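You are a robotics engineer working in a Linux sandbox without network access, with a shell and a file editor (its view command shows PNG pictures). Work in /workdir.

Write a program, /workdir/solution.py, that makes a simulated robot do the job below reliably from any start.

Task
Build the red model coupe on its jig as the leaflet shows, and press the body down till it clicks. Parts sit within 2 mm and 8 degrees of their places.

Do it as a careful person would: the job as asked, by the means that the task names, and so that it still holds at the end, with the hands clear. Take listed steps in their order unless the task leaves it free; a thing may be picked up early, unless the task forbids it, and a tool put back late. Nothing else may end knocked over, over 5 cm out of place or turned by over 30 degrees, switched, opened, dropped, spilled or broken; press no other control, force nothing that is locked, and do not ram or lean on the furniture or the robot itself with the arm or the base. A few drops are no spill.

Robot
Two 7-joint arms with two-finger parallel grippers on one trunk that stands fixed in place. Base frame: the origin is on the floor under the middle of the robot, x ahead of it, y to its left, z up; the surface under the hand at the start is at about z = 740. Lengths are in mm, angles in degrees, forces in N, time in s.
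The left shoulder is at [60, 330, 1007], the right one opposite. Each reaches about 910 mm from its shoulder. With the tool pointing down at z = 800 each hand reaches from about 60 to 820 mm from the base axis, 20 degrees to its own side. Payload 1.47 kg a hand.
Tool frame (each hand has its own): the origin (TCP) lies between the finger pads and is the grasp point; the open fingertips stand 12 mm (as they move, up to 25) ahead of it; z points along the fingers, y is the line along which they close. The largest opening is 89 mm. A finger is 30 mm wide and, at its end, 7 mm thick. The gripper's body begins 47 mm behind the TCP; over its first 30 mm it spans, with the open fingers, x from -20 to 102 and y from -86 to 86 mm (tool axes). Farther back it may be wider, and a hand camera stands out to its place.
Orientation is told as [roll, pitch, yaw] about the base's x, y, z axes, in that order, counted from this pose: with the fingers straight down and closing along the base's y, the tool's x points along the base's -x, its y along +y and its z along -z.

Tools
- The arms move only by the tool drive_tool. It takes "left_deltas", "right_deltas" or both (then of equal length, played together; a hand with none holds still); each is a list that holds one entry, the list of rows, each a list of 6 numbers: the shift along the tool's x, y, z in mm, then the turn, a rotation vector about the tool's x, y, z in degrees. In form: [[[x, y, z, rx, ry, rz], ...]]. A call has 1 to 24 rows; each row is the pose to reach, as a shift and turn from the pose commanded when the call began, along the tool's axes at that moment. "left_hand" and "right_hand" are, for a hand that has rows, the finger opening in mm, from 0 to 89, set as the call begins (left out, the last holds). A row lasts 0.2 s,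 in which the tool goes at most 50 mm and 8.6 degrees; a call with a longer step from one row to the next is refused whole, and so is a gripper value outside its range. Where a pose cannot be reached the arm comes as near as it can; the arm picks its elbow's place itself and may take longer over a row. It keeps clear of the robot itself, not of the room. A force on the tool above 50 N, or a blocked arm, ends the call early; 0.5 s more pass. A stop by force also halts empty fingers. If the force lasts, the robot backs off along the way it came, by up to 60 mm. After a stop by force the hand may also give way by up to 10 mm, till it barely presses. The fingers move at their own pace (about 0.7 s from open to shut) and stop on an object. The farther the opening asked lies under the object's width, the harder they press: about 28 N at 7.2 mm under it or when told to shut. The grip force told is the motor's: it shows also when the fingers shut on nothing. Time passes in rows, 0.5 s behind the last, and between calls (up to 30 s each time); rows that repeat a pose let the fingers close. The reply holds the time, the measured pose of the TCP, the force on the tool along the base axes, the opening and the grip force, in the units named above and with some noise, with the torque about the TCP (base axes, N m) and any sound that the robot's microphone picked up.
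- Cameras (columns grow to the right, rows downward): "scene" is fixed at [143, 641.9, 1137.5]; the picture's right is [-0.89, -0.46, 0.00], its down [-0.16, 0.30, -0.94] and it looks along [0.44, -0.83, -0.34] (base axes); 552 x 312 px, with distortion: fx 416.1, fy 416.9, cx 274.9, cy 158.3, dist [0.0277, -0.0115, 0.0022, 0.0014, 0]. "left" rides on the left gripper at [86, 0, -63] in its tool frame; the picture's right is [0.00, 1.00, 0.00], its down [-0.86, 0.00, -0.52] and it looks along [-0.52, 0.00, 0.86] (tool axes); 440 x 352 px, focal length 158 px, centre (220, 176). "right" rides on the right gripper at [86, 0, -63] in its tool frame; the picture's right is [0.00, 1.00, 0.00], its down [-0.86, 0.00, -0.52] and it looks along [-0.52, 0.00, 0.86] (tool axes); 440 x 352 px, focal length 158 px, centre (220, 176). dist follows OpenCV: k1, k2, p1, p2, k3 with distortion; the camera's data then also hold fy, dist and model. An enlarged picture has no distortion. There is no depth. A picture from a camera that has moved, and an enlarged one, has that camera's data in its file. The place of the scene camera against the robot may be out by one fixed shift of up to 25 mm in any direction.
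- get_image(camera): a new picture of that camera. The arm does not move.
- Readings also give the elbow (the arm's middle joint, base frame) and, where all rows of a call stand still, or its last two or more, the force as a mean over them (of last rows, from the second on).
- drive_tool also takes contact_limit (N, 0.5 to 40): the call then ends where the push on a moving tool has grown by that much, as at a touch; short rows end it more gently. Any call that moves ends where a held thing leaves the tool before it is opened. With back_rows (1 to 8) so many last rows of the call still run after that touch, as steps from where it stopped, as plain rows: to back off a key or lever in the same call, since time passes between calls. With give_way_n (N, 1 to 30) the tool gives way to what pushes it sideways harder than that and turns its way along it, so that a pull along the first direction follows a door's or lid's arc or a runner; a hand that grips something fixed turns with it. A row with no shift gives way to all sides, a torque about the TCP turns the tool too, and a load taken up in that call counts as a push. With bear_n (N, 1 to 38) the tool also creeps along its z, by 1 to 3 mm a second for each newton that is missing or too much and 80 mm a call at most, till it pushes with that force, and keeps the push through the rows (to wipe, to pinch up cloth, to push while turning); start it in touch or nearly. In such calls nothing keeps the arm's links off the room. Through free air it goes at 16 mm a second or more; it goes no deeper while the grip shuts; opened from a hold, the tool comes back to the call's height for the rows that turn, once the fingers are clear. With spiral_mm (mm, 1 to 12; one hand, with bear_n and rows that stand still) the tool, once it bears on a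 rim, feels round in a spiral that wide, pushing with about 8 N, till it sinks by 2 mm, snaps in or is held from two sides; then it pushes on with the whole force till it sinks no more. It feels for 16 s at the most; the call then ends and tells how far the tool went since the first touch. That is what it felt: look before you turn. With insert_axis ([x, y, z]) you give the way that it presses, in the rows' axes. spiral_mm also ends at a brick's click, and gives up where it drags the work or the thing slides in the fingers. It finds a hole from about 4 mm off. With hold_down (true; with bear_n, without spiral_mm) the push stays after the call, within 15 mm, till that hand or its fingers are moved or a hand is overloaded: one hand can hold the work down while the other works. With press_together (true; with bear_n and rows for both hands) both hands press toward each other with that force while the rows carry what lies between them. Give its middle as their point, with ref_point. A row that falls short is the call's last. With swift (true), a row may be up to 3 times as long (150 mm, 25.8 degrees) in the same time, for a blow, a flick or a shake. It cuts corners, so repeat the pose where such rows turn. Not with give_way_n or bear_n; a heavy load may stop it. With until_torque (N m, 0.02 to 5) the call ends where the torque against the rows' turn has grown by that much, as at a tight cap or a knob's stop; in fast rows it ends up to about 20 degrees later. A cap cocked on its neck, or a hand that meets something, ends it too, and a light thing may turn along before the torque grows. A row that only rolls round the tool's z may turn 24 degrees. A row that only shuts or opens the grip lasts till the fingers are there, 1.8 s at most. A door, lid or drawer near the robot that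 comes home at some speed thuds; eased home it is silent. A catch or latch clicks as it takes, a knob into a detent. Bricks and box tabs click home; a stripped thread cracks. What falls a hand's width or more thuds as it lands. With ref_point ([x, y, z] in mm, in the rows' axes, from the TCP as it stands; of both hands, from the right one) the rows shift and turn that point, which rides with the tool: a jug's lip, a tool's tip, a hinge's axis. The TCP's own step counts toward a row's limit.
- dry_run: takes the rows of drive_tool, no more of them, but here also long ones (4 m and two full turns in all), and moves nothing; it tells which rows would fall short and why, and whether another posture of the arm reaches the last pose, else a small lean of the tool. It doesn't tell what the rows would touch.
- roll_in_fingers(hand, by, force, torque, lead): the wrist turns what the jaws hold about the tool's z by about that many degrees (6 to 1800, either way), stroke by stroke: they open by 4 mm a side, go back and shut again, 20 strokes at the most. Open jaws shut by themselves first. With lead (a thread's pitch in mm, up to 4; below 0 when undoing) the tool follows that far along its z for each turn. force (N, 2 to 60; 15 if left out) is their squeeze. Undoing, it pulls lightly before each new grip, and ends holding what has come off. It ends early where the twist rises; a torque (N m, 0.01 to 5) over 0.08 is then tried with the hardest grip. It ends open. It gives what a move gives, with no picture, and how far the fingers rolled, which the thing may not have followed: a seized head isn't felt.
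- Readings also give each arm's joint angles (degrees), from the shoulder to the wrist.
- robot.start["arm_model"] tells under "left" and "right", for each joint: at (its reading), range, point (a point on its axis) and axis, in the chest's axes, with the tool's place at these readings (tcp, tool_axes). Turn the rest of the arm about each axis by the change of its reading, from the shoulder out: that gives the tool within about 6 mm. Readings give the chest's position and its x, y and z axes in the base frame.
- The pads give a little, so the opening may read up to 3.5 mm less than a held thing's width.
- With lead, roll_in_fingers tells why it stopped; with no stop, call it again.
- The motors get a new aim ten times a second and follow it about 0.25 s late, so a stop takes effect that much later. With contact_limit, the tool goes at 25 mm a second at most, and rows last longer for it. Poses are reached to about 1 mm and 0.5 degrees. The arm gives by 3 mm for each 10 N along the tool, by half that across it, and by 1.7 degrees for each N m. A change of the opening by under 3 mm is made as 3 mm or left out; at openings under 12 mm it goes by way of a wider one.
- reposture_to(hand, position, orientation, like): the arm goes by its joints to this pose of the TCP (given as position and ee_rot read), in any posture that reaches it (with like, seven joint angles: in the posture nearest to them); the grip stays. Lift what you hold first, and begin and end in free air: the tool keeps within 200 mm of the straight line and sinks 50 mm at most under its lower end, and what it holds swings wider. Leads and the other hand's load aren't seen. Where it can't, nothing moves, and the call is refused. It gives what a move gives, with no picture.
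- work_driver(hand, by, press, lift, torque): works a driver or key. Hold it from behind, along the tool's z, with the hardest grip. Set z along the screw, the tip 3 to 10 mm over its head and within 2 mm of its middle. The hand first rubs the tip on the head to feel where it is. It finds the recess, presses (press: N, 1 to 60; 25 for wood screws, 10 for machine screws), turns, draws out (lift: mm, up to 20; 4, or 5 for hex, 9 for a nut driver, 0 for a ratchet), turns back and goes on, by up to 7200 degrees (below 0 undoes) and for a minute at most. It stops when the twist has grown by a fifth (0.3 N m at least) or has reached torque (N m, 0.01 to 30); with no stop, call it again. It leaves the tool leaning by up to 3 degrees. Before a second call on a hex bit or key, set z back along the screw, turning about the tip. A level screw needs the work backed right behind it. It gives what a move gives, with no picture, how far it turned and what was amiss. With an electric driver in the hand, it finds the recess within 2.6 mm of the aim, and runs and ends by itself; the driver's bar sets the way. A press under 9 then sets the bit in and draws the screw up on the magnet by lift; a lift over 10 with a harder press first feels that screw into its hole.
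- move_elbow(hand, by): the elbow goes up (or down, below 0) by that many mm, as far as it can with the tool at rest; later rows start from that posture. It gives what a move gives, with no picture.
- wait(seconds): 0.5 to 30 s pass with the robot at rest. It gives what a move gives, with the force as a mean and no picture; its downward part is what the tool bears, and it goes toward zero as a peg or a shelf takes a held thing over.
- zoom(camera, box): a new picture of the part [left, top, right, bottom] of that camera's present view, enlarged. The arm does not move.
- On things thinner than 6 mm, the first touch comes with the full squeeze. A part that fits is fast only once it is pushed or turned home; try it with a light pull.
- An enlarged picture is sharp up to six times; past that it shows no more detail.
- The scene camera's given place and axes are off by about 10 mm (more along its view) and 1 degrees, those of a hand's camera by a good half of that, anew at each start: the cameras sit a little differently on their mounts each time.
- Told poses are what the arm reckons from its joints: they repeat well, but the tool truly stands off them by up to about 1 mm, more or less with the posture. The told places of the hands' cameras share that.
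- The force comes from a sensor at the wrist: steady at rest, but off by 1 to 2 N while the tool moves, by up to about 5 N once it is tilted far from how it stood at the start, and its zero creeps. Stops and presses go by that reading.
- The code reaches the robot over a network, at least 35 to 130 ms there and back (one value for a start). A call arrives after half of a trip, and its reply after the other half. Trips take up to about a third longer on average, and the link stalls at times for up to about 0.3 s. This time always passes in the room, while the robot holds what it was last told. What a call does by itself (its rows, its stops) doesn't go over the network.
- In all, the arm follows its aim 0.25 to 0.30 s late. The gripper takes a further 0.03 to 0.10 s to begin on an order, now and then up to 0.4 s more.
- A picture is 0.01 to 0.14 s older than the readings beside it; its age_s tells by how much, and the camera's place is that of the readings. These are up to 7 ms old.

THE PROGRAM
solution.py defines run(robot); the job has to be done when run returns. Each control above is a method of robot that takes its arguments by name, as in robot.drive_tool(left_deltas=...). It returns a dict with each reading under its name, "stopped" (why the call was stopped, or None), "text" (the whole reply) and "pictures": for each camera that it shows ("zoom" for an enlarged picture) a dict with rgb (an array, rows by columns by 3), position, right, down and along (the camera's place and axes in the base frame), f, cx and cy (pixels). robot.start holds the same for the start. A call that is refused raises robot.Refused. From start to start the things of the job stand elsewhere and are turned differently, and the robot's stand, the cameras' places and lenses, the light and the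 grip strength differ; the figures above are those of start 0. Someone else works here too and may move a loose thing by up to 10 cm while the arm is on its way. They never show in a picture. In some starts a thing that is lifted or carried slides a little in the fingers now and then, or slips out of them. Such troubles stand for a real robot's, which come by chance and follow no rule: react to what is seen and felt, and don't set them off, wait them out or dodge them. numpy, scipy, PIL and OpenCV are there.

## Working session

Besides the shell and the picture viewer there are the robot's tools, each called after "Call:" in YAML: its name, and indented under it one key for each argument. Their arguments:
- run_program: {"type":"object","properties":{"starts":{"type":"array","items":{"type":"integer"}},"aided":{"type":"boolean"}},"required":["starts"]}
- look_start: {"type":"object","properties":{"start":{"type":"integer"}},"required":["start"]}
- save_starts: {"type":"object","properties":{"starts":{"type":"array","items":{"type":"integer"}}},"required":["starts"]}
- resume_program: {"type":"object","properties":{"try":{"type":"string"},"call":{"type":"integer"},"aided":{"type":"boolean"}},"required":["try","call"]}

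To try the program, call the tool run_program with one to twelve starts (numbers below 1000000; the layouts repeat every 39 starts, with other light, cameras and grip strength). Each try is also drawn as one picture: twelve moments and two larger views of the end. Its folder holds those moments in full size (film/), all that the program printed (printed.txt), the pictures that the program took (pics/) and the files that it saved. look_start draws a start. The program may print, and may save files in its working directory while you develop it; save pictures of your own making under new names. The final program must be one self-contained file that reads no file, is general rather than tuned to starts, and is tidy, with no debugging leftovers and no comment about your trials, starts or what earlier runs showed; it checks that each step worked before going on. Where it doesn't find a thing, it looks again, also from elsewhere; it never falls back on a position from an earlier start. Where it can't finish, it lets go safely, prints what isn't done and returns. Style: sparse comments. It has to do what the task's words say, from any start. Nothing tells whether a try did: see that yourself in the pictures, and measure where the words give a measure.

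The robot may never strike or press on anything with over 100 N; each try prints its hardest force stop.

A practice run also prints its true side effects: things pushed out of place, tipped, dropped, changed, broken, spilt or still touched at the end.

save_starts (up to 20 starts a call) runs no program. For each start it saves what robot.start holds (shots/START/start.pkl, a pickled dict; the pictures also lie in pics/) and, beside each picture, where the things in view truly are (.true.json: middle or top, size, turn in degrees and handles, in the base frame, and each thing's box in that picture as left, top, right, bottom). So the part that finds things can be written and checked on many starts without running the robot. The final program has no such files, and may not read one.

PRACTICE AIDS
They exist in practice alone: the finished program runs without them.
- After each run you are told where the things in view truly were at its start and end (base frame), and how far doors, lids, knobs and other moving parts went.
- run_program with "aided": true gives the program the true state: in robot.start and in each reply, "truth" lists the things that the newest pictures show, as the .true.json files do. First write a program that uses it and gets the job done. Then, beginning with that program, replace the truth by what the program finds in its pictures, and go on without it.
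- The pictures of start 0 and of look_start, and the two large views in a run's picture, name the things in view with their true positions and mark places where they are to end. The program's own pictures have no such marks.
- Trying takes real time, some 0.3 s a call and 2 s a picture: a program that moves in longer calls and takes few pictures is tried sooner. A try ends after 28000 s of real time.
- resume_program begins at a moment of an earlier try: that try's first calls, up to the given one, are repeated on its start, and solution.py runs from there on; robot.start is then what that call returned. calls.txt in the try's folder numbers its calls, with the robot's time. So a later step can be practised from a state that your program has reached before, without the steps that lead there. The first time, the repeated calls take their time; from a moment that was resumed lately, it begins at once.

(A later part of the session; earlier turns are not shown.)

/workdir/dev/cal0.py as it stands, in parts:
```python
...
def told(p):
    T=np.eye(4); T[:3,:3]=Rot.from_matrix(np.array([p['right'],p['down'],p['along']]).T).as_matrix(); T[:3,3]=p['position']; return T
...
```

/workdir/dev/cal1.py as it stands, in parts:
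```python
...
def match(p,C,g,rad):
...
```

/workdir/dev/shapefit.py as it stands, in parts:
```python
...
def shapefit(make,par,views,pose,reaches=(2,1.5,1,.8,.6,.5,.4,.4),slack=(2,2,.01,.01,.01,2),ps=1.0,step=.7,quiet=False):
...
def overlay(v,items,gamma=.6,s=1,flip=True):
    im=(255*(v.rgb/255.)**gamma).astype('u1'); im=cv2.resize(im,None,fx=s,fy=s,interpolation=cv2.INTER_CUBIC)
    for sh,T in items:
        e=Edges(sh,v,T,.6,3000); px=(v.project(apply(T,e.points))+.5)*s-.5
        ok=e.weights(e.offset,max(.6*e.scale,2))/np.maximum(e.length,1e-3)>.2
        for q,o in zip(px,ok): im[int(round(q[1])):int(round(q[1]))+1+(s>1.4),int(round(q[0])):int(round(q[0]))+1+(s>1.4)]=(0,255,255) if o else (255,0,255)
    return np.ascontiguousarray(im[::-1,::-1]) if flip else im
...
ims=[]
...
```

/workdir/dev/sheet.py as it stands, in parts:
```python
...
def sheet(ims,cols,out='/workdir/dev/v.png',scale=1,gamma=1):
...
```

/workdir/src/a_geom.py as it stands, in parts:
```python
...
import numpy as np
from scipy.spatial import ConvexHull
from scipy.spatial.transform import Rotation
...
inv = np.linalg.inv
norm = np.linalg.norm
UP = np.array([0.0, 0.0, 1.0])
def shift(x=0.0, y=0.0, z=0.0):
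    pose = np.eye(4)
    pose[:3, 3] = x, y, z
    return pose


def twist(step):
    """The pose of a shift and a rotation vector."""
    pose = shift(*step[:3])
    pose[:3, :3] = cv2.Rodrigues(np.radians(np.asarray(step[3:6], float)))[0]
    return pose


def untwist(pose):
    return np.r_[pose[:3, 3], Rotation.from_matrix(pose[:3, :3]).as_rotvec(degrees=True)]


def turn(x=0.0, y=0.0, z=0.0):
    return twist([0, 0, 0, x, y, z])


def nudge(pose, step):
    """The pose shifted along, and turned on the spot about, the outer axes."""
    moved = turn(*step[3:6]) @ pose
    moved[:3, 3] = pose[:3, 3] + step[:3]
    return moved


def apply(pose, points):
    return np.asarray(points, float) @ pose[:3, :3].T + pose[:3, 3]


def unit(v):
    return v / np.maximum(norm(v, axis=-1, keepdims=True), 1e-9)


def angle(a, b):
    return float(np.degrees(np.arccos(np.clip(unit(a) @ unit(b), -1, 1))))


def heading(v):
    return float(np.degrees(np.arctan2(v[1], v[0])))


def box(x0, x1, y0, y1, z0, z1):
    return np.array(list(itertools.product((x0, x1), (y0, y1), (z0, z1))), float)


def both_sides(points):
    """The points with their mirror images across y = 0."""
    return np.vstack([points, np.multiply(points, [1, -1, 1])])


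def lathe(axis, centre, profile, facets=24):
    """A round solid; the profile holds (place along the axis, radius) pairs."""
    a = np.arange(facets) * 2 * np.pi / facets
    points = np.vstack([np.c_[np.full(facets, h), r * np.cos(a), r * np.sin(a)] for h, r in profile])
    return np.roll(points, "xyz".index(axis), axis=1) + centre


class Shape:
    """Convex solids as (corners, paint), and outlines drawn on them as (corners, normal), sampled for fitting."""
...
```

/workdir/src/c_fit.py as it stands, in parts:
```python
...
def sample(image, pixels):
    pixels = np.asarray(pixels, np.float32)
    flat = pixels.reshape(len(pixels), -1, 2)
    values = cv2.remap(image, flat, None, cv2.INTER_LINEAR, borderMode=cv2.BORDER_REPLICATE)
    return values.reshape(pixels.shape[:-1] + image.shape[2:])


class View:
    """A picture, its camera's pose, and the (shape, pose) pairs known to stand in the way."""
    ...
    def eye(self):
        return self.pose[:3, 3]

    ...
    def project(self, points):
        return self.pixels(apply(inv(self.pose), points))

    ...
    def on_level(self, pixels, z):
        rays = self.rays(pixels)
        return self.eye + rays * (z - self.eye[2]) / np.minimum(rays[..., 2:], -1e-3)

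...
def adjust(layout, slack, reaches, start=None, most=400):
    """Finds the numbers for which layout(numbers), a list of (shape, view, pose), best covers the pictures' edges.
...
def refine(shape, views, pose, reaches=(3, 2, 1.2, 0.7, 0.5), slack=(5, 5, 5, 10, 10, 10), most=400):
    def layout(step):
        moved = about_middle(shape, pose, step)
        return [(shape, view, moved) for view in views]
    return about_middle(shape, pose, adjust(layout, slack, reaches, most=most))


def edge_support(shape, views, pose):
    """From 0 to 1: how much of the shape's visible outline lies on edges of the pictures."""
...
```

View /workdir/dev/v.png

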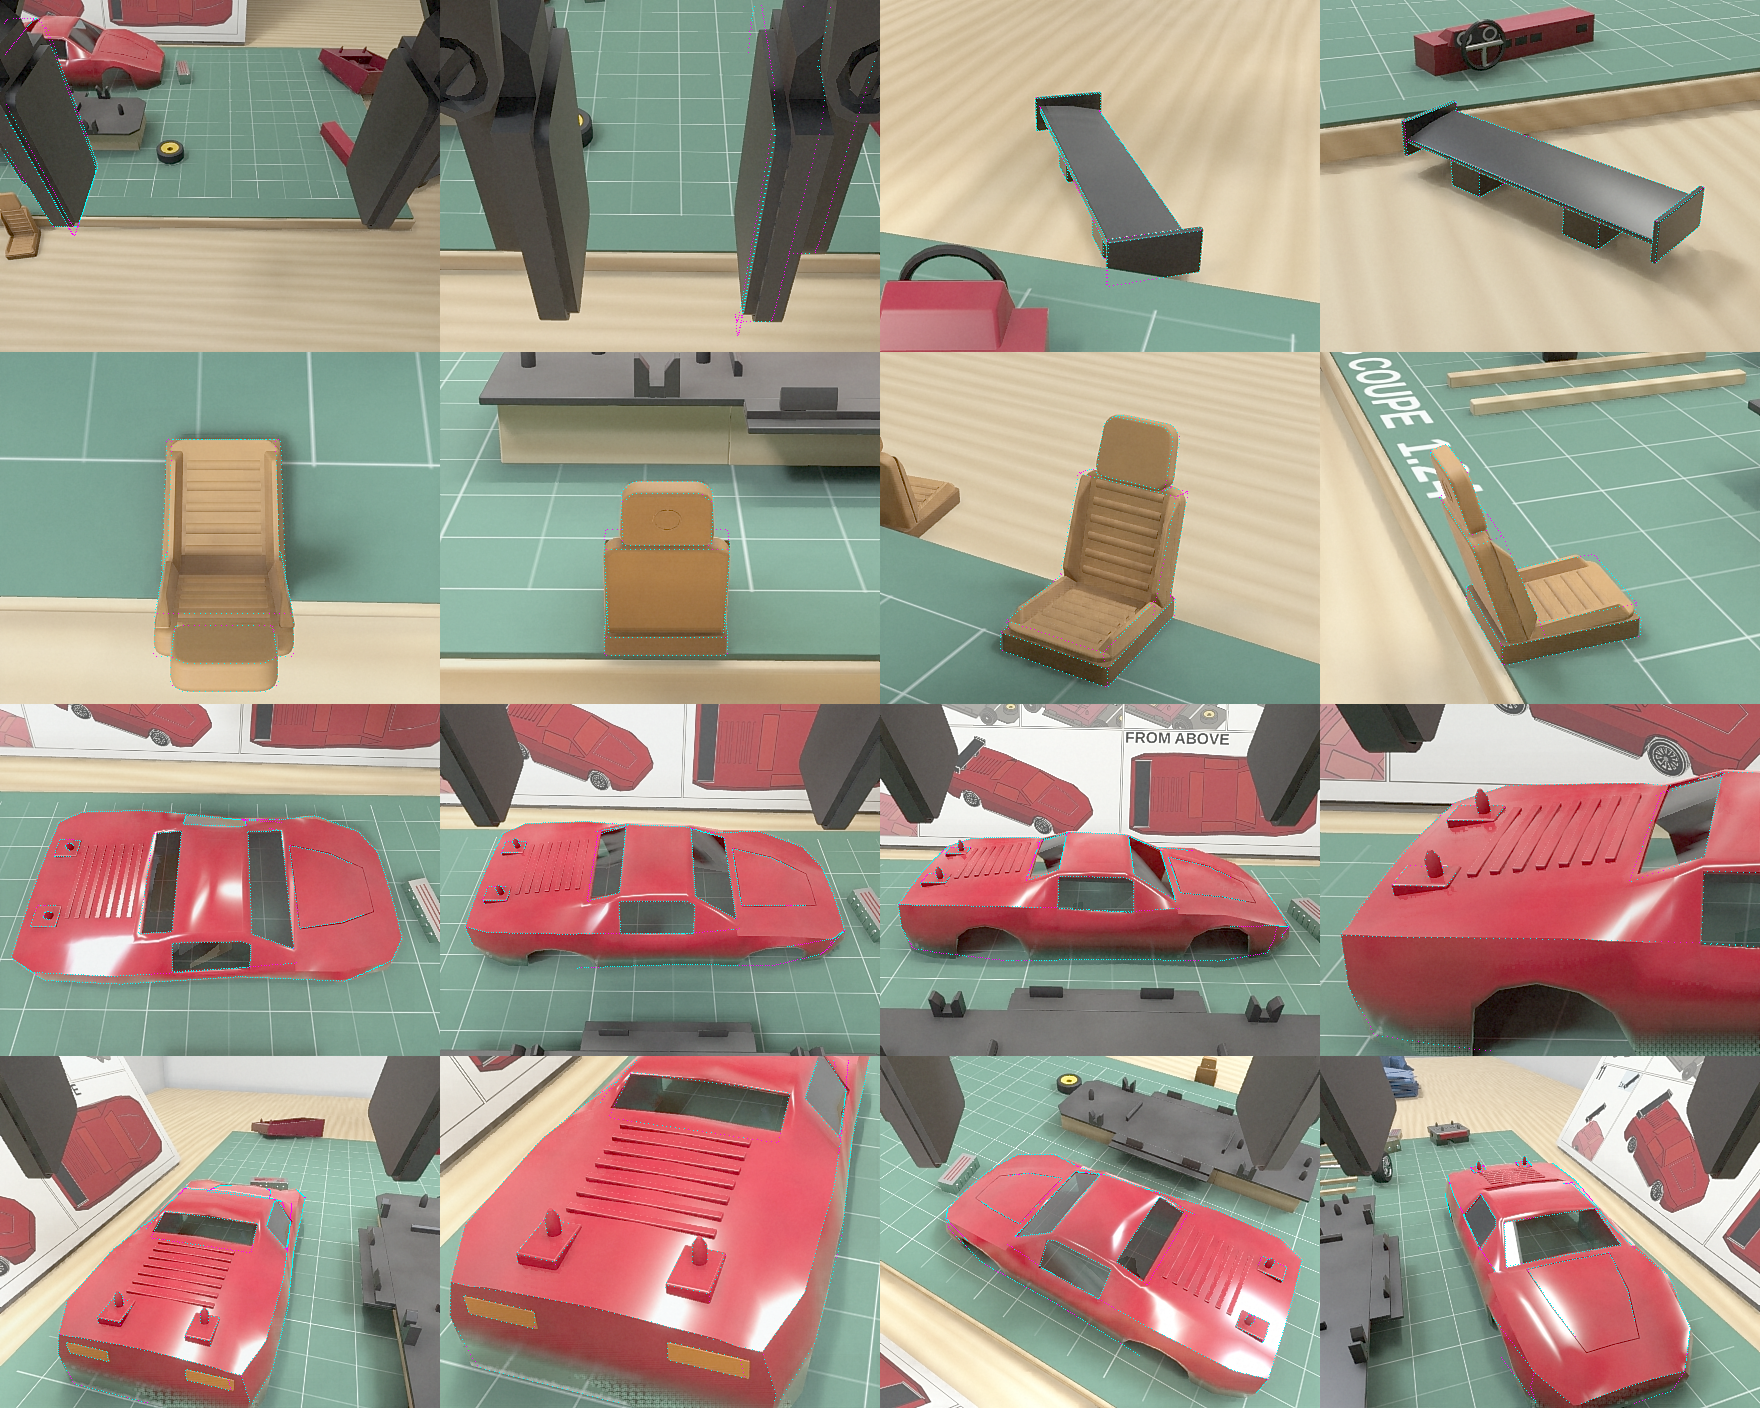

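```bash
cd /workdir/dev; cat > t1.py <<'EOF'
from shapefit import *
np.set_printoptions(suppress=True,linewidth=200)
L5=pickle.load(open('../runs/005_start0/log.pkl','rb'))
def tool(l): T=shift(*l['pose'][0]); T[:3,:3]=l['pose'][1]; return T
N=shift(86,0,-63)@turn(y=-31.06)@turn(z=90)
for l in [L5[i] for i in (0,2,4,16,20,24,28,17,21)]+[L[i] for i in (4,9,14,19,24,88,93,98,154,159,226,231,280,285)]:
    T=tool(l); c=View(l['pic'],np.eye(4)).told@inv(N); print(l['hand'],T[:3,3],round(heading(-T[:3,0])),'tool',untwist(inv(T)@c).round(2),'base',(c-T)[:3,3].round(2))
for s in range(8):
    st=pickle.load(open(f'../shots/{s}/start.pkl','rb')); o=[]
    for h in('left','right'):
        T=shift(*st[h+'_position']); T[:3,:3]=Rotation.from_euler('xyz',st[h+'_ee_rot'],degrees=True).as_matrix()@np.diag([-1,1,-1.])
        o.append(untwist(inv(T)@View(st['pictures'][h],np.eye(4)).told@inv(N)).round(2))
    print(s,*o)
EOF
python3 t1.py
```

```text
right [ 399.7 -251.4  850.1] 0 tool [-0.32 -1.06 -0.03 -0.01 -0.02  0.05] base [ 0.32 -1.06  0.03]
right [ 399.7 -251.4  850.1] 0 tool [-0.32 -1.06  0.07 -0.   -0.02  0.05] base [ 0.32 -1.06 -0.07]
right [ 399.7 -251.4  850.1] 0 tool [-0.32 -1.06  0.07  0.   -0.02  0.05] base [ 0.32 -1.06 -0.07]
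right [ 620.3 -270.5  830.5] -90 tool [-1.02  0.56  0.06  0.08 -0.02 -0.02] base [ 0.55 -1.03 -0.06]
right [ 619.6 -270.   830.1] -90 tool [-1.31  0.53  0.08  0.01 -0.01  0.  ] base [ 0.53 -1.31 -0.08]
right [ 620.4 -270.   830.1] -45 tool [-1.19 -0.54  0.14 -0.04 -0.04  0.04] base [ 0.46 -1.22 -0.14]
right [ 620.  -270.3  830.3] 0 tool [-0.26 -1.16  0.28 -0.09 -0.05  0.01] base [ 0.26 -1.16 -0.28]
left [561.   -9.  887.2] -61 tool [ 0.27  0.12  0.05 -0.01  0.   -0.01] base [ 0.01  0.21 -0.22]
left [560.9  -9.1 887.1] -61 tool [ 0.21  0.11 -0.03 -0.    0.   -0.01] base [ 0.01  0.21 -0.12]
right [666.6 -93.6 877.2] 0 tool [ 0.29 -1.47  0.38 -0.16 -0.18  0.03] base [-0.29 -1.47 -0.38]
right [548.3 -95.5 858.9] 0 tool [-0.58 -1.48  0.28  0.03  0.06  0.07] base [ 0.6  -1.48 -0.24]
right [511.4 -95.3 848. ] 0 tool [-0.12 -0.89  0.29  0.12  0.09  0.04] base [ 0.24 -0.89 -0.21]
right [747.7 -96.9 880. ] 0 tool [-0.19 -0.72  0.15 -0.06 -0.11  0.  ] base [ 0.19 -0.72 -0.14]
right [660.8 -95.6 860.1] 0 tool [-0.81 -0.16 -0.15  0.07  0.17 -0.12] base [ 0.79 -0.17  0.22]
right [ 602.3 -178.7  876. ] -75 tool [-0.91  0.24  0.15 -0.   -0.04 -0.02] base [ 0.46 -0.82 -0.14]
right [571.8 -66.1 859.7] -75 tool [-0.86 -0.17  0.27  0.05 -0.02  0.03] base [ 0.06 -0.9  -0.2 ]
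right [562.1 -28.7 848.4] -75 tool [-1.22  0.01  0.33  0.06  0.01  0.04] base [ 0.33 -1.19  0.22]
right [ 505.5 -138.4  875.8] -150 tool [ 0.36  1.55 -0.34  0.13 -0.08  0.07] base [ 1.09 -1.15  0.33]
right [607.5 -78.9 859.2] -150 tool [-0.47  1.36 -0.56  0.1  -0.07  0.03] base [ 0.31 -1.39  0.59]
right [520.4 -34.8 877.4] 135 tool [ 0.64  0.77  0.13  0.04 -0.21 -0.04] base [-0.09 -0.99 -0.13]
right [ 601.5 -115.8  859.5] 135 tool [ 1.21  0.33  0.04 -0.05 -0.1   0.  ] base [ 0.62 -1.08 -0.15]
right [608.6 -14.1 875.3] 70 tool [ 0.61 -0.75 -0.39  0.04 -0.29 -0.02] base [ 0.5  -0.83  0.39]
right [ 570.  -123.3  859.1] 70 tool [ 0.89 -0.73 -0.08 -0.04 -0.17 -0.01] base [ 0.39 -1.09  0.  ]
0 [-0.16 -0.22  0.05 -0.08 -0.07  0.04] [-0.51 -1.31  0.08 -0.02 -0.01  0.03]
1 [-0.14  0.53  0.14 -0.09 -0.04  0.01] [-1.54  0.63  0.04 -0.08 -0.04 -0.03]
2 [-0.17 -0.14  0.1  -0.02 -0.07 -0.03] [-1.32 -1.04  0.37  0.02 -0.02 -0.05]
3 [-0.19 -0.29  0.18 -0.04 -0.08 -0.05] [ 0.33 -1.91  0.1  -0.02 -0.07  0.05]
4 [ 0.55 -0.36 -0.31  0.06 -0.14 -0.07] [ 1.4   0.42 -0.37  0.06 -0.18 -0.06]
5 [-0.02  0.43  0.07  0.   -0.02 -0.09] [-0.61  1.07 -0.15  0.03 -0.   -0.04]
6 [-0.1  -0.13  0.17  0.04 -0.09 -0.08] [-0.61 -1.43 -0.05  0.01 -0.1  -0.06]
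7 [-0.06  0.61  0.11  0.08 -0.13 -0.04] [-0.63  0.98  0.36  0.07 -0.03 -0.1 ]
```

```bash
cd /workdir/dev; cat > m4.py <<'EOF'
from shapefit import *
L5=pickle.load(open('../runs/005_start0/log.pkl','rb'))
N=shift(86,0,-63)@turn(y=-31.08)@turn(z=90)
def tip(w): return 12+np.sqrt(55**2-(35.465-(88.9-w)/2)**2)-42.04
V=[]
for i in range(1,16,2):
    for s in(1,-1):
        l=L5[i]; v=View(l['pic'],twist(m)); F=turn(z=90-90*s)@shift(0,l['open']/2,tip(l['open'])); v.pose=inv(F)@N@twist(m); v.id=i*s; V.append(v)
def plate(w,r,y0,y1,z0,z1): return [(s*(w-r+r*np.cos(a)),y,z) for s in(1,-1) for a in np.radians([0,30,60,90]) for y in(y0,y1) for z in(z1-r+r*np.sin(a),z0+r-r*np.sin(a))]
def finger(p): return [(plate(p.w,p.r,p.y1,p.y2,p.z0,p.z1),'k'),(plate(p.pw,p.pr,p.y0,p.y1+.2,p.pz0,p.pz1),'k'),(plate(p.rw,5,p.y2-.2,p.y3,-45,p.rz),'k')]
sh,T=shapefit(finger,dict(w=16,r=3,y0=0,y1=1.3,y2=6,z0=-41,z1=0,pw=15,pr=2,pz0=-40,pz1=-1,rw=7.5,y3=14,rz=-7),V,np.eye(4),slack=[.001]*6,reaches=(1,.8,.6,.5,.4,.4),ps=.4)
ims.extend(overlay(v,[(sh,T)],gamma=.45) for v in V if v.id in(1,-5,-9,13))
for v in V[::3]: print(v.id,refine(sh,[v],T,(1,.6,.4),(1,1,1,.001,.001,.001))[:3,3].round(2))
sheet(ims,4)
EOF
python3 m4.py
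```

```text
w=16.44, r=2.94, y0=0.02, y1=1.89, y2=6.77, z0=-39.88, z1=-0.37, pw=14.77, pr=2.41, pz0=-39.80, pz1=-0.80, rw=7.76, y3=14.02, rz=-7.39
  pose [0. 0. 0.] [-0. -0.  0.] support 0.46
1 [-0.34  0.36  0.31]
-3 [ 0.   -0.09 -0.19]
7 [-0.46  0.35  0.59]
-9 [-0.07 -0.11 -0.06]
13 [ 0.1   0.01 -0.1 ]
-15 [ 0.27 -1.01  0.25]
```

View /workdir/dev/v.png

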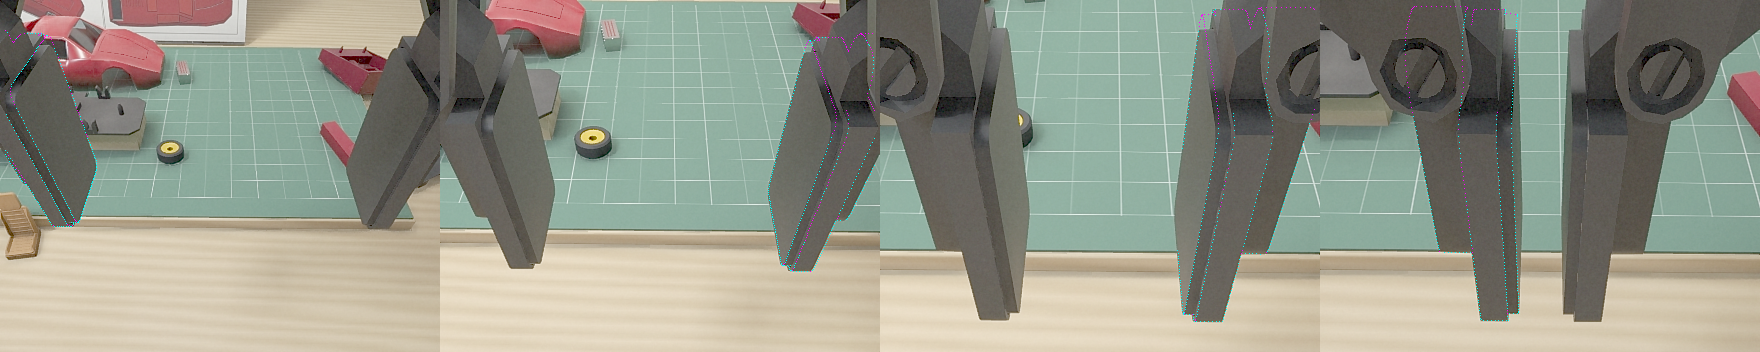

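```bash
cd /workdir/src; python3 -c "
import json,glob
for f in glob.glob('../shots/*/pics/*.true.json'):
    for t in json.load(open(f))['things']:
        if not any(k in t['name'] for k in('wheel','engine','plenum','silencer','tub','seat','dash','wing','body','pan','board')): print(f,t)
" | cut -c1-220 | head -8
cat > b_shapes.py <<'EOF'
from a_geom import *  #DEV

# ---------------------------------------------------------------- the kit's shapes (x forward, y left, z up)

SIDES = (1, -1)
MAT_Z, TABLE_Z = -17.8, -27.8  # from the top of the floor pan
BOARD_BOUNDS = np.array([[-295.0, -100.0], [295.0, 180.0]])


def peg(x, y, z, height=5.7, radius=1.5):
    return lathe("z", (x, y, z), [(-0.3, radius), (0.61 * height, radius), (height, 0.3 * radius)], 12)


def across(section, y0, y1):
    """A section in x and z, drawn out along y."""
    return [(x, y, z) for x, z in section for y in (y0, y1)]


def loop(half):
    return np.vstack([half, np.multiply(half, [1, -1, 1])[::-1]])


def pan_shape():
    solids = [both_sides([(x, y, z) for x, y in ((-90, 27), (84.8, 27), (92.4, 20)) for z in (-1.6, 0)]),
              box(-32, 38, -34.75, 34.75, -1.9, 0), box(-32, 38, -39.4, 39.4, -3.15, -1.9),
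              box(-33.2, -31.3, -12, 12, -0.5, 3.2), box(37.3, 39.2, -12, 12, -0.5, 3.2), peg(75, 0, 0, 8.6, 2.1)]
    solids += [peg(x, y, 0, 7, 1.7) for x, y in ((-82, 10), (-82, -4), (-66, 7), (-40, 0))]
    jaw = np.array([(1.75, -0.5), (1.75, 6.3), (3.95, 8.9), (4.9, 8.9), (4.9, -0.5)])
    for side in SIDES:
        for x in (-51, 56):
            solids += [across(jaw * [way, 1] + [x, 0], 23.1 * side, 26.9 * side) for way in SIDES]
            solids.append(box(x - 2, x + 2, 23.1 * side, 26.9 * side, -0.5, 2.65))
        for x in (-19, 21):
            solids.append([(x + dx, y * side, z) for dx in (-6, 6) for y, z in ((32.9, -0.5), (32.9, 5), (34.7, 1.6), (34.7, -0.5))])
    return Shape([(solid, "black") for solid in solids] + [(box(-87, 87, -22, 22, MAT_Z, -1), None)])


def axle_shape():
    tyre = np.array([(28.5, 11.75), (29.9, 13), (37.1, 13), (38.5, 11.75)])
    solids = [(lathe("y", (0, 0, 0), tyre * [side, 1], 32), "black") for side in SIDES]
    solids.append((lathe("y", (0, 0, 0), [(-30, 1.5), (30, 1.5)], 12), "steel"))
    return Shape(solids, [(lathe("y", (0, 0, 0), [(38.5 * side, 8.85)]), (0, side, 0)) for side in SIDES])


def engine_shape():
    solids = [(box(-17.9, 17.9, -17.9, 17.9, 7.85, 14.5), "steel"), (box(6.2, 18.3, -12, 12, 0, 8), "steel"),
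              (box(-18.3, -1.2, -12, 12, 0, 8), "steel"), (lathe("x", (0, 0, 10.9), [(17, 3.2), (19.6, 3.2)], 16), "black")]
    for side in SIDES:
        solids.append((box(-14.6, 14.6, 17 * side, 20.35 * side, 9.3, 13.8), "red"))
        solids += [(peg(x, 10 * side, 14.5), "steel") for x in (-8.65, 9.35)]
    return Shape(solids, step=1.0)


def plenum_shape():
    ribs = [(box(-12.05, 12.05, y - 0.44, y + 0.44, 8, 9.1), "red") for y in (-2.4, 0, 2.4)]
    return Shape([(box(-15.05, 15.05, -5.55, 5.55, 0, 9), "steel")] + ribs, step=0.8)


def silencer_shape():
    pipes = [(lathe("x", (0, y, 4.9), [(-5, 1.55), (-7.4, 1.55)], 12), "steel") for y in (-17.6, -8.05, 8.05, 17.6)]
    return Shape([(box(-5.55, 5.55, -21.05, 21.05, 0, 12), "bronze")] + pipes, step=0.8)


def spare_shape():
    tyre = lathe("z", (0, 0, 0), [(0, 10.1), (1, 11), (7.2, 11), (8, 10.2)], 32)
    return Shape([(tyre, "black"), (lathe("z", (0, 0, 0), [(7, 7.05), (8.1, 7.05)]), "yellow")], step=0.8)


def tub_shape():
    wall = [(-33.95, 0), (-33.95, 19.85), (33.95, 9.85), (33.95, 0)]
    solids = [box(-33.95, 33.95, -32.25, 32.25, 0, 1.6), box(-33.95, -32.2, -32.25, 32.25, 0, 19.8),
              box(18.15, 33.95, -32.25, 32.25, 0, 9.75), box(-30, 19, -3.2, 3.2, 0.5, 6.25), peg(26.5, 13, 9.75), peg(26.5, -22, 9.75)]
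    solids += [across(wall, 30.6 * side, 32.25 * side) for side in SIDES]
    return Shape([(solid, "wine") for solid in solids])


def seat_shape():
    head = across([(-15.4, 21.6), (-12.6, 22), (-17.7, 29.4), (-15, 30)], -6.35, 6.35) + across([(-18.1, 31.1), (-15.4, 31.7)], -4.6, 4.6)
    back = across([(-10.75, 3.2), (-4.5, 3.2), (-15.5, 19.7), (-10.7, 20.4)], -9.05, 9.05) + across([(-15.9, 21.3), (-12.5, 22.1)], -7, 7)
    solids = [box(-11.7, 11.7, -9.65, 9.65, 0, 3.4), box(-9, 11.2, -8.65, 8.65, 3, 5.75), back, head]
    return Shape([(solid, "tan") for solid in solids], step=0.8)


def dashboard_shape():
    cowl = across([(-6.3, 8.7), (1.5, 8.7)], 7.7, 23.6) + across([(-6.6, 12.25), (-1, 12.25)], 8.75, 22.8)
    wheel = apply(shift(-9, 15, 6.8) @ turn(y=17), lathe("x", (0, 0, 0), [(-0.3, 6.45), (0.3, 6.45)]))
    return Shape([(box(-6.05, 6.05, -29, 29, 0, 8.9), "wine"), (cowl, "wine"), (wheel, "any")], step=1.0)


def wing_shape():
    solids = [across([(-7.9, 10.7), (-7.9, 9.2), (7.3, 8.25), (7.3, 7.45), (0, 9.8)], -33.2, 33.2)]
    for side in SIDES:
        solids += [box(-8.8, 7.8, 33.1 * side, 34.08 * side, 4.1, 12.7), box(-5.73, 5.73, 11.65 * side, 20.3 * side, 0, 8.2)]
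    return Shape([(solid, "black") for solid in solids], step=1.0)


def body_shape():
    # x; half width at the sill; half width and height at the waist and at the shoulder; height of the deck
    stations = [(-92.4, 32.2, 35.3, 15, 32.2, 26.1, 27.8), (-79.1, 34.9, 40.2, 16.8, 37.3, 29.3, 30),
                (-44, 39.5, 41.2, 16.5, 38.4, 30.1, 33), (-19.9, 38.5, 40.2, 15, 37.1, 29, 29),
                (10.9, 37.5, 38.8, 12, 35, 26, 27), (36.5, 37.8, 39.3, 16, 33.1, 27.3, 27.3),
                (57.9, 37.8, 39.6, 22.3, 33, 24, 24), (83.7, 31.2, 33.1, 9.7, 31.8, 17, 17), (94.5, 18.8, 21.5, 7, 21.5, 9.7, 11.1)]
    ribs = [both_sides([(x, sill, 0), (x, waist, low), (x, shoulder, high), (x, 8, deck)])
            for x, sill, waist, low, shoulder, high, deck in stations]
    solids = [np.vstack(pair) for pair in zip(ribs, ribs[1:])]
    solids.append(both_sides([(-40, 29.1, 29.9), (-17.4, 25.3, 39.2), (12.6, 23.8, 39.1), (35, 27.5, 28.1), (-20, 35, 27),
                              (15, 34, 25), (-40, 30, 25), (37, 29, 22), (-15, 8, 40.6), (11, 8, 40.6)]))
    outlines = [(loop([(-35, 22.95, 34.25), (-19.25, 22.5, 40.35)]), (-0.35, 0, 1)),
                (loop([(15.3, 22.95, 38.7), (35, 27.85, 28.05)]), (0.55, 0, 1)),
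                (loop([(38.75, 19.75, 27.4), (61.1, 16.65, 23.4), (79.2, 11.2, 17.05)]), (0.2, 0, 1))]
    window = np.array([(-18.9, 36.6, 28.5), (-18.9, 26.6, 39.15), (10.95, 25.9, 38.55), (14.75, 26.8, 37.5), (14.85, 34.95, 25.75)])
    for side in SIDES:
        solids += [box(-85.85, -74.3, 11.65 * side, 20.35 * side, 27, 31), peg(-78, 16 * side, 31, 6)]
        outlines.append((window * [1, side, 1], (0, side, 0.8)))
    return Shape([(solid, "red") for solid in solids], outlines, step=2.0)


def board_shape():
    (x0, y0), (x1, y1) = BOARD_BOUNDS
    rails = [(box(x - 2, x + 2, -70, 10, MAT_Z - 1, MAT_Z + 3), "wood") for x in (-245, -222, -170, -147)]
    return Shape([(box(x0, x1, y0, y1, TABLE_Z, MAT_Z), "mat")] + rails, step=6.0)


PAN, BOARD = pan_shape(), board_shape()

# ---------------------------------------------------------------- the gripper's shape (tool axes)

CAMERA = shift(86, 0, -63) @ turn(y=-31.08) @ turn(z=90)
WIDEST = 89.0
PAD_HALF_WIDTH, PAD_LENGTH = 15.0, 36.0


def plate(half, round_off, y0, y1, z0, z1):
    corner = [(half - round_off * (1 - np.cos(a)), z1 - round_off * (1 - np.sin(a))) for a in np.radians([0, 30, 60, 90])]
    return across([(x * side, z) for x, z in corner + [(half, z0)] for side in SIDES], y0, y1)


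FINGER = Shape([(plate(16.2, 3, 1.9, 6.8, -28, -0.3), "black"), (plate(14.9, 2.4, 0, 2, -28, -0.9), "black"),
                (plate(7.7, 5, 6.6, 14, -28, -7.4), "black"), (box(-16.3, 16.3, -0.05, 6.9, -39, -27), None),
                (box(-7.8, 7.8, 6, 14.1, -39, -27), None), (box(-16, 16, 3, 19, -60, -38), None)], step=1.0)
FINGER_ROOM = Shape([(np.vstack([plate(16, 3, 0, 6.8, -38, -0.3), plate(7.7, 5, 6, 14, -38, -7.4), box(-12, 12, 4, 32, -66, -56)]), "black")], step=2.0)
PALM_ROOM = Shape([(box(-21, 24, -86, 86, -95, -46), "any"), (box(-42, 42, -55, 55, -280, -80), "any"),
                   (box(70, 112, -17, 17, -100, -52), "any"), (box(20, 90, -8, 8, -135, -75), "any"),
                   (box(-62, -30, -25, 25, -135, -85), "any")], step=10.0)


def tip_reach(opening):
    """How far the fingertips stand ahead of the TCP; the fingers swing on links."""
    return np.sqrt(55.0 ** 2 - (opening / 2 - 9.0) ** 2) - 30.05


def finger_poses(tool, opening):
    return [tool @ turn(z=way) @ shift(0, opening / 2, tip_reach(opening)) for way in (0, 180)]
EOF
cat > d_arm.py <<'EOF'
from b_shapes import *  #DEV
from c_fit import *  #DEV

# ---------------------------------------------------------------- the arms

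DOWN = turn(y=180)
TRAVEL_Z = 880.0


def tool_pose(position, yaw=0.0, pitch=0.0):
    return shift(*position) @ turn(z=yaw) @ turn(y=-pitch) @ DOWN


def lean_and_yaw(tool):
    """Splits a tool's orientation into a lean from straight down (a rotation vector) and a yaw."""
    lean = unit(np.cross(-UP, tool[:3, 2])) * angle(-UP, tool[:3, 2])
    return lean, heading(-(turn(*-lean) @ tool)[:3, 0])


class Arm:
    def __init__(self, robot, side):
        self.robot, self.side = robot, side
        self.sign = 1 if side == "left" else -1
        self.shoulder = np.add(robot.start["chest position"], robot.start["arm_model"][side]["point"][0])
        self.mount = np.eye(4)  # the camera's true pose in its told one
        self.offset = np.zeros(3)  # brings this arm's readings into the frame that both arms share
        self.camera_bias = np.zeros(3)
        self.lens = View(robot.start["pictures"][side], self.mount)
        self.read(robot.start)
        self.camera_bias = (self.lens.told @ inv(CAMERA) - self.pose)[:3, 3]

    def read(self, reply):
        self.reply = reply
        self.opening = reply[f"{self.side}_opening"]
        self.grip_force = reply[f"{self.side}_grip_force"]
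        self.force = np.array(reply[f"{self.side}_contact_force"], float)
        return reply

    @property
    def pose(self):
        pose = shift(*(self.reply[f"{self.side}_position"] + self.camera_bias + self.offset))
        pose[:3, :3] = Rotation.from_euler("xyz", self.reply[f"{self.side}_ee_rot"], degrees=True).as_matrix()
        return pose @ DOWN

    def stretch(self, tool):
        """The distance from shoulder to wrist."""
        to_wrist = apply(tool, [0, 0, -247]) - self.shoulder
        axial = to_wrist @ tool[:3, 2]
        return np.hypot(axial, norm(to_wrist - axial * tool[:3, 2]) - 76)

    def bearing(self, tool):
        return heading(apply(tool, [0, 0, -150]) - self.shoulder)

    def wrist_turn(self, tool):
        """From 0 to 360; the last joint's stops lie at both ends."""
        return (lean_and_yaw(tool)[1] - self.bearing(tool)) % 360

    def reaches(self, tool):
        return 260 < self.stretch(tool) < 636 and 14 < self.wrist_turn(tool) < 346

    def rows(self, poses):
        here = inv(self.pose)
        return {f"{self.side}_deltas": [[untwist(here @ pose).tolist() for pose in poses]]}

    def drive(self, poses, opening=None, **options):
        if opening is not None:
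            options[f"{self.side}_hand"] = float(np.clip(opening, 0, WIDEST))
        return self.read(self.robot.drive_tool(**self.rows(poses), **options))

    def leg(self, start, goal, stride):
        """Even steps from one pose to another, turning the way that keeps the wrist off its stops."""
        (lean0, yaw0), (lean1, yaw1) = lean_and_yaw(start), lean_and_yaw(goal)
        swing = (yaw1 - yaw0 + 180) % 360 - 180
        wound = self.wrist_turn(start) + swing + self.bearing(start) - self.bearing(goal)
        swing -= 360 * (int(wound > 365) - int(wound < -5))
        count = int(max(norm((goal - start)[:3, 3]) / stride, np.hypot(swing, norm(lean1 - lean0)) / 7.0)) + 1
        return [shift(*(start + (goal - start) * t)[:3, 3]) @ turn(*(lean0 + (lean1 - lean0) * t)) @ turn(z=yaw0 + swing * t) @ DOWN
                for t in np.arange(1, count + 1) / count]

    def move(self, *goals, opening=None, stride=40.0):
        """Goes through the poses and comes to rest; tells whether it got there."""
        path = [self.pose]
        for goal in goals:
            path += self.leg(path[-1], goal, stride)
        path = path[1:] + path[-1:]
        for first in range(0, len(path), 24):
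            step = untwist(inv(self.pose) @ path[first])
            if norm(step[:3]) > 49 or norm(step[3:]) > 8.5 or self.drive(path[first:first + 24], opening)["stopped"]:
                return False
        miss = untwist(inv(self.pose) @ goals[-1])
        return norm(miss[:3]) < 4 and norm(miss[3:]) < 3

    def travel(self, goal, opening=None):
        """Goes up, across over everything on the table, and down."""
        here = self.pose
        if norm((goal - here)[:2, 3]) < 15 and norm(untwist(inv(here) @ goal)[3:]) < 10:
            return self.move(goal, opening=opening)
        over = [shift(z=TRAVEL_Z - pose[2, 3]) @ pose for pose in (here, goal) if pose[2, 3] < TRAVEL_Z - 5]
        return self.move(*over, goal, opening=opening)

    def park(self):
        goal = tool_pose([330, 400 * self.sign, 980], 60 * self.sign)
        if norm((goal - self.pose)[:3, 3]) > 30:
            self.travel(tool_pose(goal[:3, 3], self.bearing(goal) + np.clip(self.wrist_turn(self.pose), 30, 330)))

    def grip(self, opening):
        return self.drive([self.pose] * 3, opening)

    def zoom(self, pixel, half_height):
        half = np.clip(half_height, self.lens.size[1] / 12, self.lens.size[1] / 2) * self.lens.size / self.lens.size[1]
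        pixel = np.clip(pixel, half, self.lens.size - half)
        reply = self.robot.zoom(camera=self.side, box=np.r_[pixel - half, pixel + half].round().astype(int).tolist())
        view = View(reply["pictures"]["zoom"], self.mount)
        view.told, view.pose = shift(*self.offset) @ view.told, shift(*self.offset) @ view.pose
        view.tool, view.opening = view.told @ inv(CAMERA), self.opening
        view.blockers = [(FINGER, pose) for pose in finger_poses(view.tool, self.opening)]
        return view

    def look(self, points, border=4.0):
        """An enlarged picture that holds the points."""
        in_camera = apply(inv(self.pose @ CAMERA @ self.mount), points)
        pixels = self.lens.pixels(in_camera)
        low, high = pixels.min(0), pixels.max(0)
        half = ((high - low) / 2 / self.lens.size).max() * self.lens.size[1]
        return self.zoom((low + high) / 2, half + border * self.lens.focal / max(in_camera[:, 2].mean(), 50))

    def look_wide(self):
        return self.zoom(self.lens.size / 2, self.lens.size[1] / 2)

    def viewpoint(self, point, yaw, slant, distance, pitch=0.0):
        """The tool's pose that puts the camera so far from the point and so slanted from straight above it."""
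        eye = apply(shift(*point) @ turn(z=yaw) @ turn(y=-slant), [0, 0, distance])
        return tool_pose(eye, yaw, pitch) @ shift(*-CAMERA[:3, 3])
EOF
cat > e_cal.py <<'EOF'
from d_arm import *  #DEV

# ---------------------------------------------------------------- finding the jig and truing the cameras

TABLE_HEIGHT = 740.0


class Stuck(Exception):
    """The job cannot go on."""


def find_jig(arm):
    """The floor pan's rough pose, from the green board that it stands on."""
    for x, y in ((480, -60), (420, 120), (420, -240)):
        arm.travel(tool_pose([x, y, 1100], arm.bearing(shift(x, y)) + 30 * arm.sign, -10), WIDEST)
        view = arm.look_wide()
        red, green, blue = np.moveaxis(view.tone, 2, 0)
        mask = cv2.morphologyEx(((green - red > 0.1) & (green > blue - 0.05)).astype(np.uint8), cv2.MORPH_CLOSE, np.ones((3, 3)))
        outlines, _ = cv2.findContours(mask, cv2.RETR_EXTERNAL, cv2.CHAIN_APPROX_NONE)
        if not outlines:
            continue
        rim = view.on_level(max(outlines, key=cv2.contourArea)[:, 0], TABLE_HEIGHT + MAT_Z - TABLE_Z)
        centre, size, yaw = cv2.minAreaRect(rim[:, :2].astype(np.float32))
        if norm(sorted(size, reverse=True) - np.ptp(BOARD_BOUNDS, axis=0)) > 50:
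            continue
        yaw += 90 * (size[0] < size[1])
        guesses = [shift(*centre, TABLE_HEIGHT - TABLE_Z) @ turn(z=yaw + way) @ shift(*-BOARD_BOUNDS.mean(0)) for way in (0, 180)]
        view = arm.look(np.vstack([apply(guess, PAN.corners) for guess in guesses]), 15)
        fits = [refine(PAN, [view], guess, (12, 8, 5, 3, 2, 1), (15, 15, 5, 0.01, 0.01, 3)) for guess in guesses]
        jig = max(fits, key=lambda pose: edge_support(PAN, [view], pose))
        if edge_support(PAN, [view], jig) > 0.25:
            return jig
    raise Stuck("the jig was not found")


def calibrate(arm, jig):
    """Finds how the camera sits on the hand from views of the pan and the fingers; returns the pan's pose."""
    pans, fingers = [], []
    for yaw, slant, pitch, opening in ((10, 5, -10, 30), (70, 40, 20, 60), (170, 15, 0, WIDEST)):
        arm.travel(arm.viewpoint(jig[:3, 3], yaw * arm.sign, slant, 190, pitch), opening)
        pans += [arm.look(apply(jig, box(0, 92 * end, -38, 38, 0, 8)), 8) for end in SIDES]
        fingers.append(arm.look(np.vstack([apply(pose, FINGER.points) for pose in finger_poses(arm.pose, arm.opening)]), 8))
        fingers[-1].blockers = []

    def seen_pans(numbers):
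        return [inv(view.told @ twist(numbers[:6])) @ nudge(jig, np.r_[numbers[6:9] + numbers[10 + i // 2 * 3:][:3], 0, 0, numbers[9]])
                for i, view in enumerate(pans)]

    def layout(numbers):
        items = [(PAN, view, view.pose @ pose) for view, pose in zip(pans, seen_pans(numbers))]
        for view in fingers:
            tool = view.pose @ inv(CAMERA @ twist(numbers[:6]))
            items += [(FINGER, view, pose) for pose in finger_poses(tool, view.opening)]
        return items

    def misses(numbers):
        gaps = [untwist(inv(fit) @ pose) / [0.5, 0.5, 0.5, 0.3, 0.3, 0.2] for fit, pose in zip(fits, seen_pans(numbers)[::2])]
        return np.concatenate(gaps + [numbers / slack])

    fits = []
    for pair in zip(pans[::2], pans[1::2]):
        tries = [refine(PAN, pair, shift(x, y) @ jig, (8, 6, 4, 3, 2, 1, 0.6), (10, 10, 10, 1, 1, 2), 250)
                 for x, y in ((0, 0), (7, 7), (7, -7), (-7, 7), (-7, -7))]
        fits.append(inv(pair[0].pose) @ max(tries, key=lambda pose: edge_support(PAN, pair, pose)))
    slack = np.array([5] * 3 + [1] * 3 + [15] * 3 + [3] + [0.2] * 9, float)
    numbers = least_squares(misses, np.zeros(len(slack)), loss="soft_l1").x
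    numbers = adjust(layout, slack, (1.2, 0.8, 0.6, 0.4, 0.4), numbers)
    support = np.mean([edge_support(shape, [view], pose) for shape, view, pose in layout(numbers)[:len(pans)]])
    print("cal", arm.side, numbers.round(2), [round(edge_support(s, [v], p), 2) for s, v, p in layout(numbers)])  #DEV
    if support < 0.3:
        return None
    arm.mount = twist(numbers[:6])
    return nudge(jig, np.r_[numbers[6:9], 0, 0, numbers[9]])


def overview(arm, low, high, z, grain=0.6):
    """One picture of a patch of the table as if taken straight down, put together from enlarged ones."""
    eye = (arm.pose @ CAMERA @ arm.mount)[:3, 3]
    width, height = ((high - low)[::-1] / grain).astype(int)
    picture = dict(rgb=np.zeros((height, width, 3)), position=eye, right=[0, 1, 0], down=[1, 0, 0], along=[0, 0, -1],
                   f=(eye[2] - z) / grain, cx=(eye[1] - low[1]) / grain, cy=(eye[0] - low[0]) / grain)
    whole = View(picture, np.eye(4))
    ground = whole.on_level(np.dstack(np.meshgrid(np.arange(width), np.arange(height))), z)
    wide = arm.look_wide()
    coarse = sample(wide.rgb, wide.project(ground)).astype(np.float32)
    total, weight = 1e-3 * coarse, np.full((height, width, 1), 1e-3)
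    xs, ys = (np.linspace(a, b, int(np.ceil((b - a) / (300 * grain))) + 1) for a, b in zip(low, high))
    for (x0, x1), (y0, y1) in itertools.product(zip(xs, xs[1:]), zip(ys, ys[1:])):
        tile = arm.look(box(x0, x1, y0, y1, z, z), 6)
        pixels = tile.project(ground)
        share = np.clip(np.minimum(pixels, tile.size - 1 - pixels).min(2, keepdims=True), 0, 12)
        fine = sample(tile.rgb, pixels).astype(np.float32)
        inside = share[..., 0] > 0
        if inside.any():
            total += share * fine * np.median((coarse[inside][::7] + 1) / (fine[inside][::7] + 1), axis=0)
            weight += share
    whole = View(dict(picture, rgb=np.clip(total / weight, 0, 255)), np.eye(4))
    whole.blockers = wide.blockers
    return whole
EOF
sed -i 's/^from scipy.spatial import ConvexHull/from scipy.optimize import least_squares\nfrom scipy.spatial import ConvexHull/' a_geom.py
cat > ../dev/build.py <<'EOF'
"""usage: build.py [--final] [extra.py ...]; joins src/*.py into solution.py. Lines ending in #DEV are dropped in the final build."""
import sys,glob,re
final='--final' in sys.argv
out=''
for f in sorted(glob.glob('/workdir/src/[a-z]_*.py'))+[a for a in sys.argv[1:] if a.endswith('.py')]:
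    t=''
    for l in open(f):
        if re.match(r'from [a-z]_\w+ import',l): continue
        if final and l.rstrip().endswith('#DEV'): continue
        t+=l
    out+=t.strip('\n')+'\n\n\n'
open('/workdir/solution.py','w').write(out.rstrip('\n')+'\n')
compile(out,'solution.py','exec')
EOF
cat > ../dev/x_survey.py <<'EOF'
import pickle,time
def run(robot):
    np.set_printoptions(suppress=True,linewidth=200,legacy='1.25')
    t=time.time()
    left,right=Arm(robot,'left'),Arm(robot,'right')
    left.park()
    jig=find_jig(right); print('rough',untwist(jig).round(1))
    jig=calibrate(right,jig); print('jig',untwist(jig).round(2),time.time()-t)
    out=[]
    mid=apply(jig,[0,40,MAT_Z])
    for arm in (right,left):
        if arm is left:
            right.park()
            j=calibrate(left,jig); left.offset=(jig-j)[:3,3]; print('jig',untwist(j).round(2))
        for dx,dy in((-110,70),(10,300)):
            eye=mid+[dx,dy*arm.sign,400]
            ys=sorted([mid[1]-60*arm.sign,mid[1]+470*arm.sign])
            goal=arm.viewpoint(eye,(0 if dy<100 else 90)*arm.sign if dy<100 else -90*arm.sign,0,0,-3 if dy<100 else -8)
            ok=arm.travel(goal)
            v=overview(arm,np.array([mid[0]-300,ys[0]]),np.array([mid[0]+230,ys[1]]),mid[2]+5)
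            out.append(dict(rgb=v.rgb,position=v.eye,right=[0,1,0],down=[1,0,0],along=[0,0,-1],f=v.focal,cx=v.centre[0]+.5,cy=v.centre[1]+.5,tool=arm.pose))
            print(ok,round(time.time()-t),end='; ')
    pickle.dump(dict(jig=jig,views=out),open('survey.pkl','wb'))
EOF
cd ..; python3 dev/build.py dev/x_survey.py
```

```text
../shots/16/pics/000_scene.true.json {'name': 'coupe leaflet', 'centre': [933.0, -64.0, 873.0], 'size': [420.0, 193.0, 265.0], 'yaw': -87.0, 'tilt': 0, 'foot_top_z': [740.0, 1005.0], 'box': [88, 83, 263, 216]}
../shots/16/pics/000_right.true.json {'name': 'coupe leaflet', 'centre': [933.0, -64.0, 873.0], 'size': [420.0, 193.0, 265.0], 'yaw': -87.0, 'tilt': 0, 'foot_top_z': [740.0, 1005.0], 'box': [210, 225, 395, 352]}
../shots/16/pics/000_left.true.json {'name': 'coupe leaflet', 'centre': [933.0, -64.0, 873.0], 'size': [420.0, 193.0, 265.0], 'yaw': -87.0, 'tilt': 0, 'foot_top_z': [740.0, 1005.0], 'box': [78, 247, 214, 349]}
```

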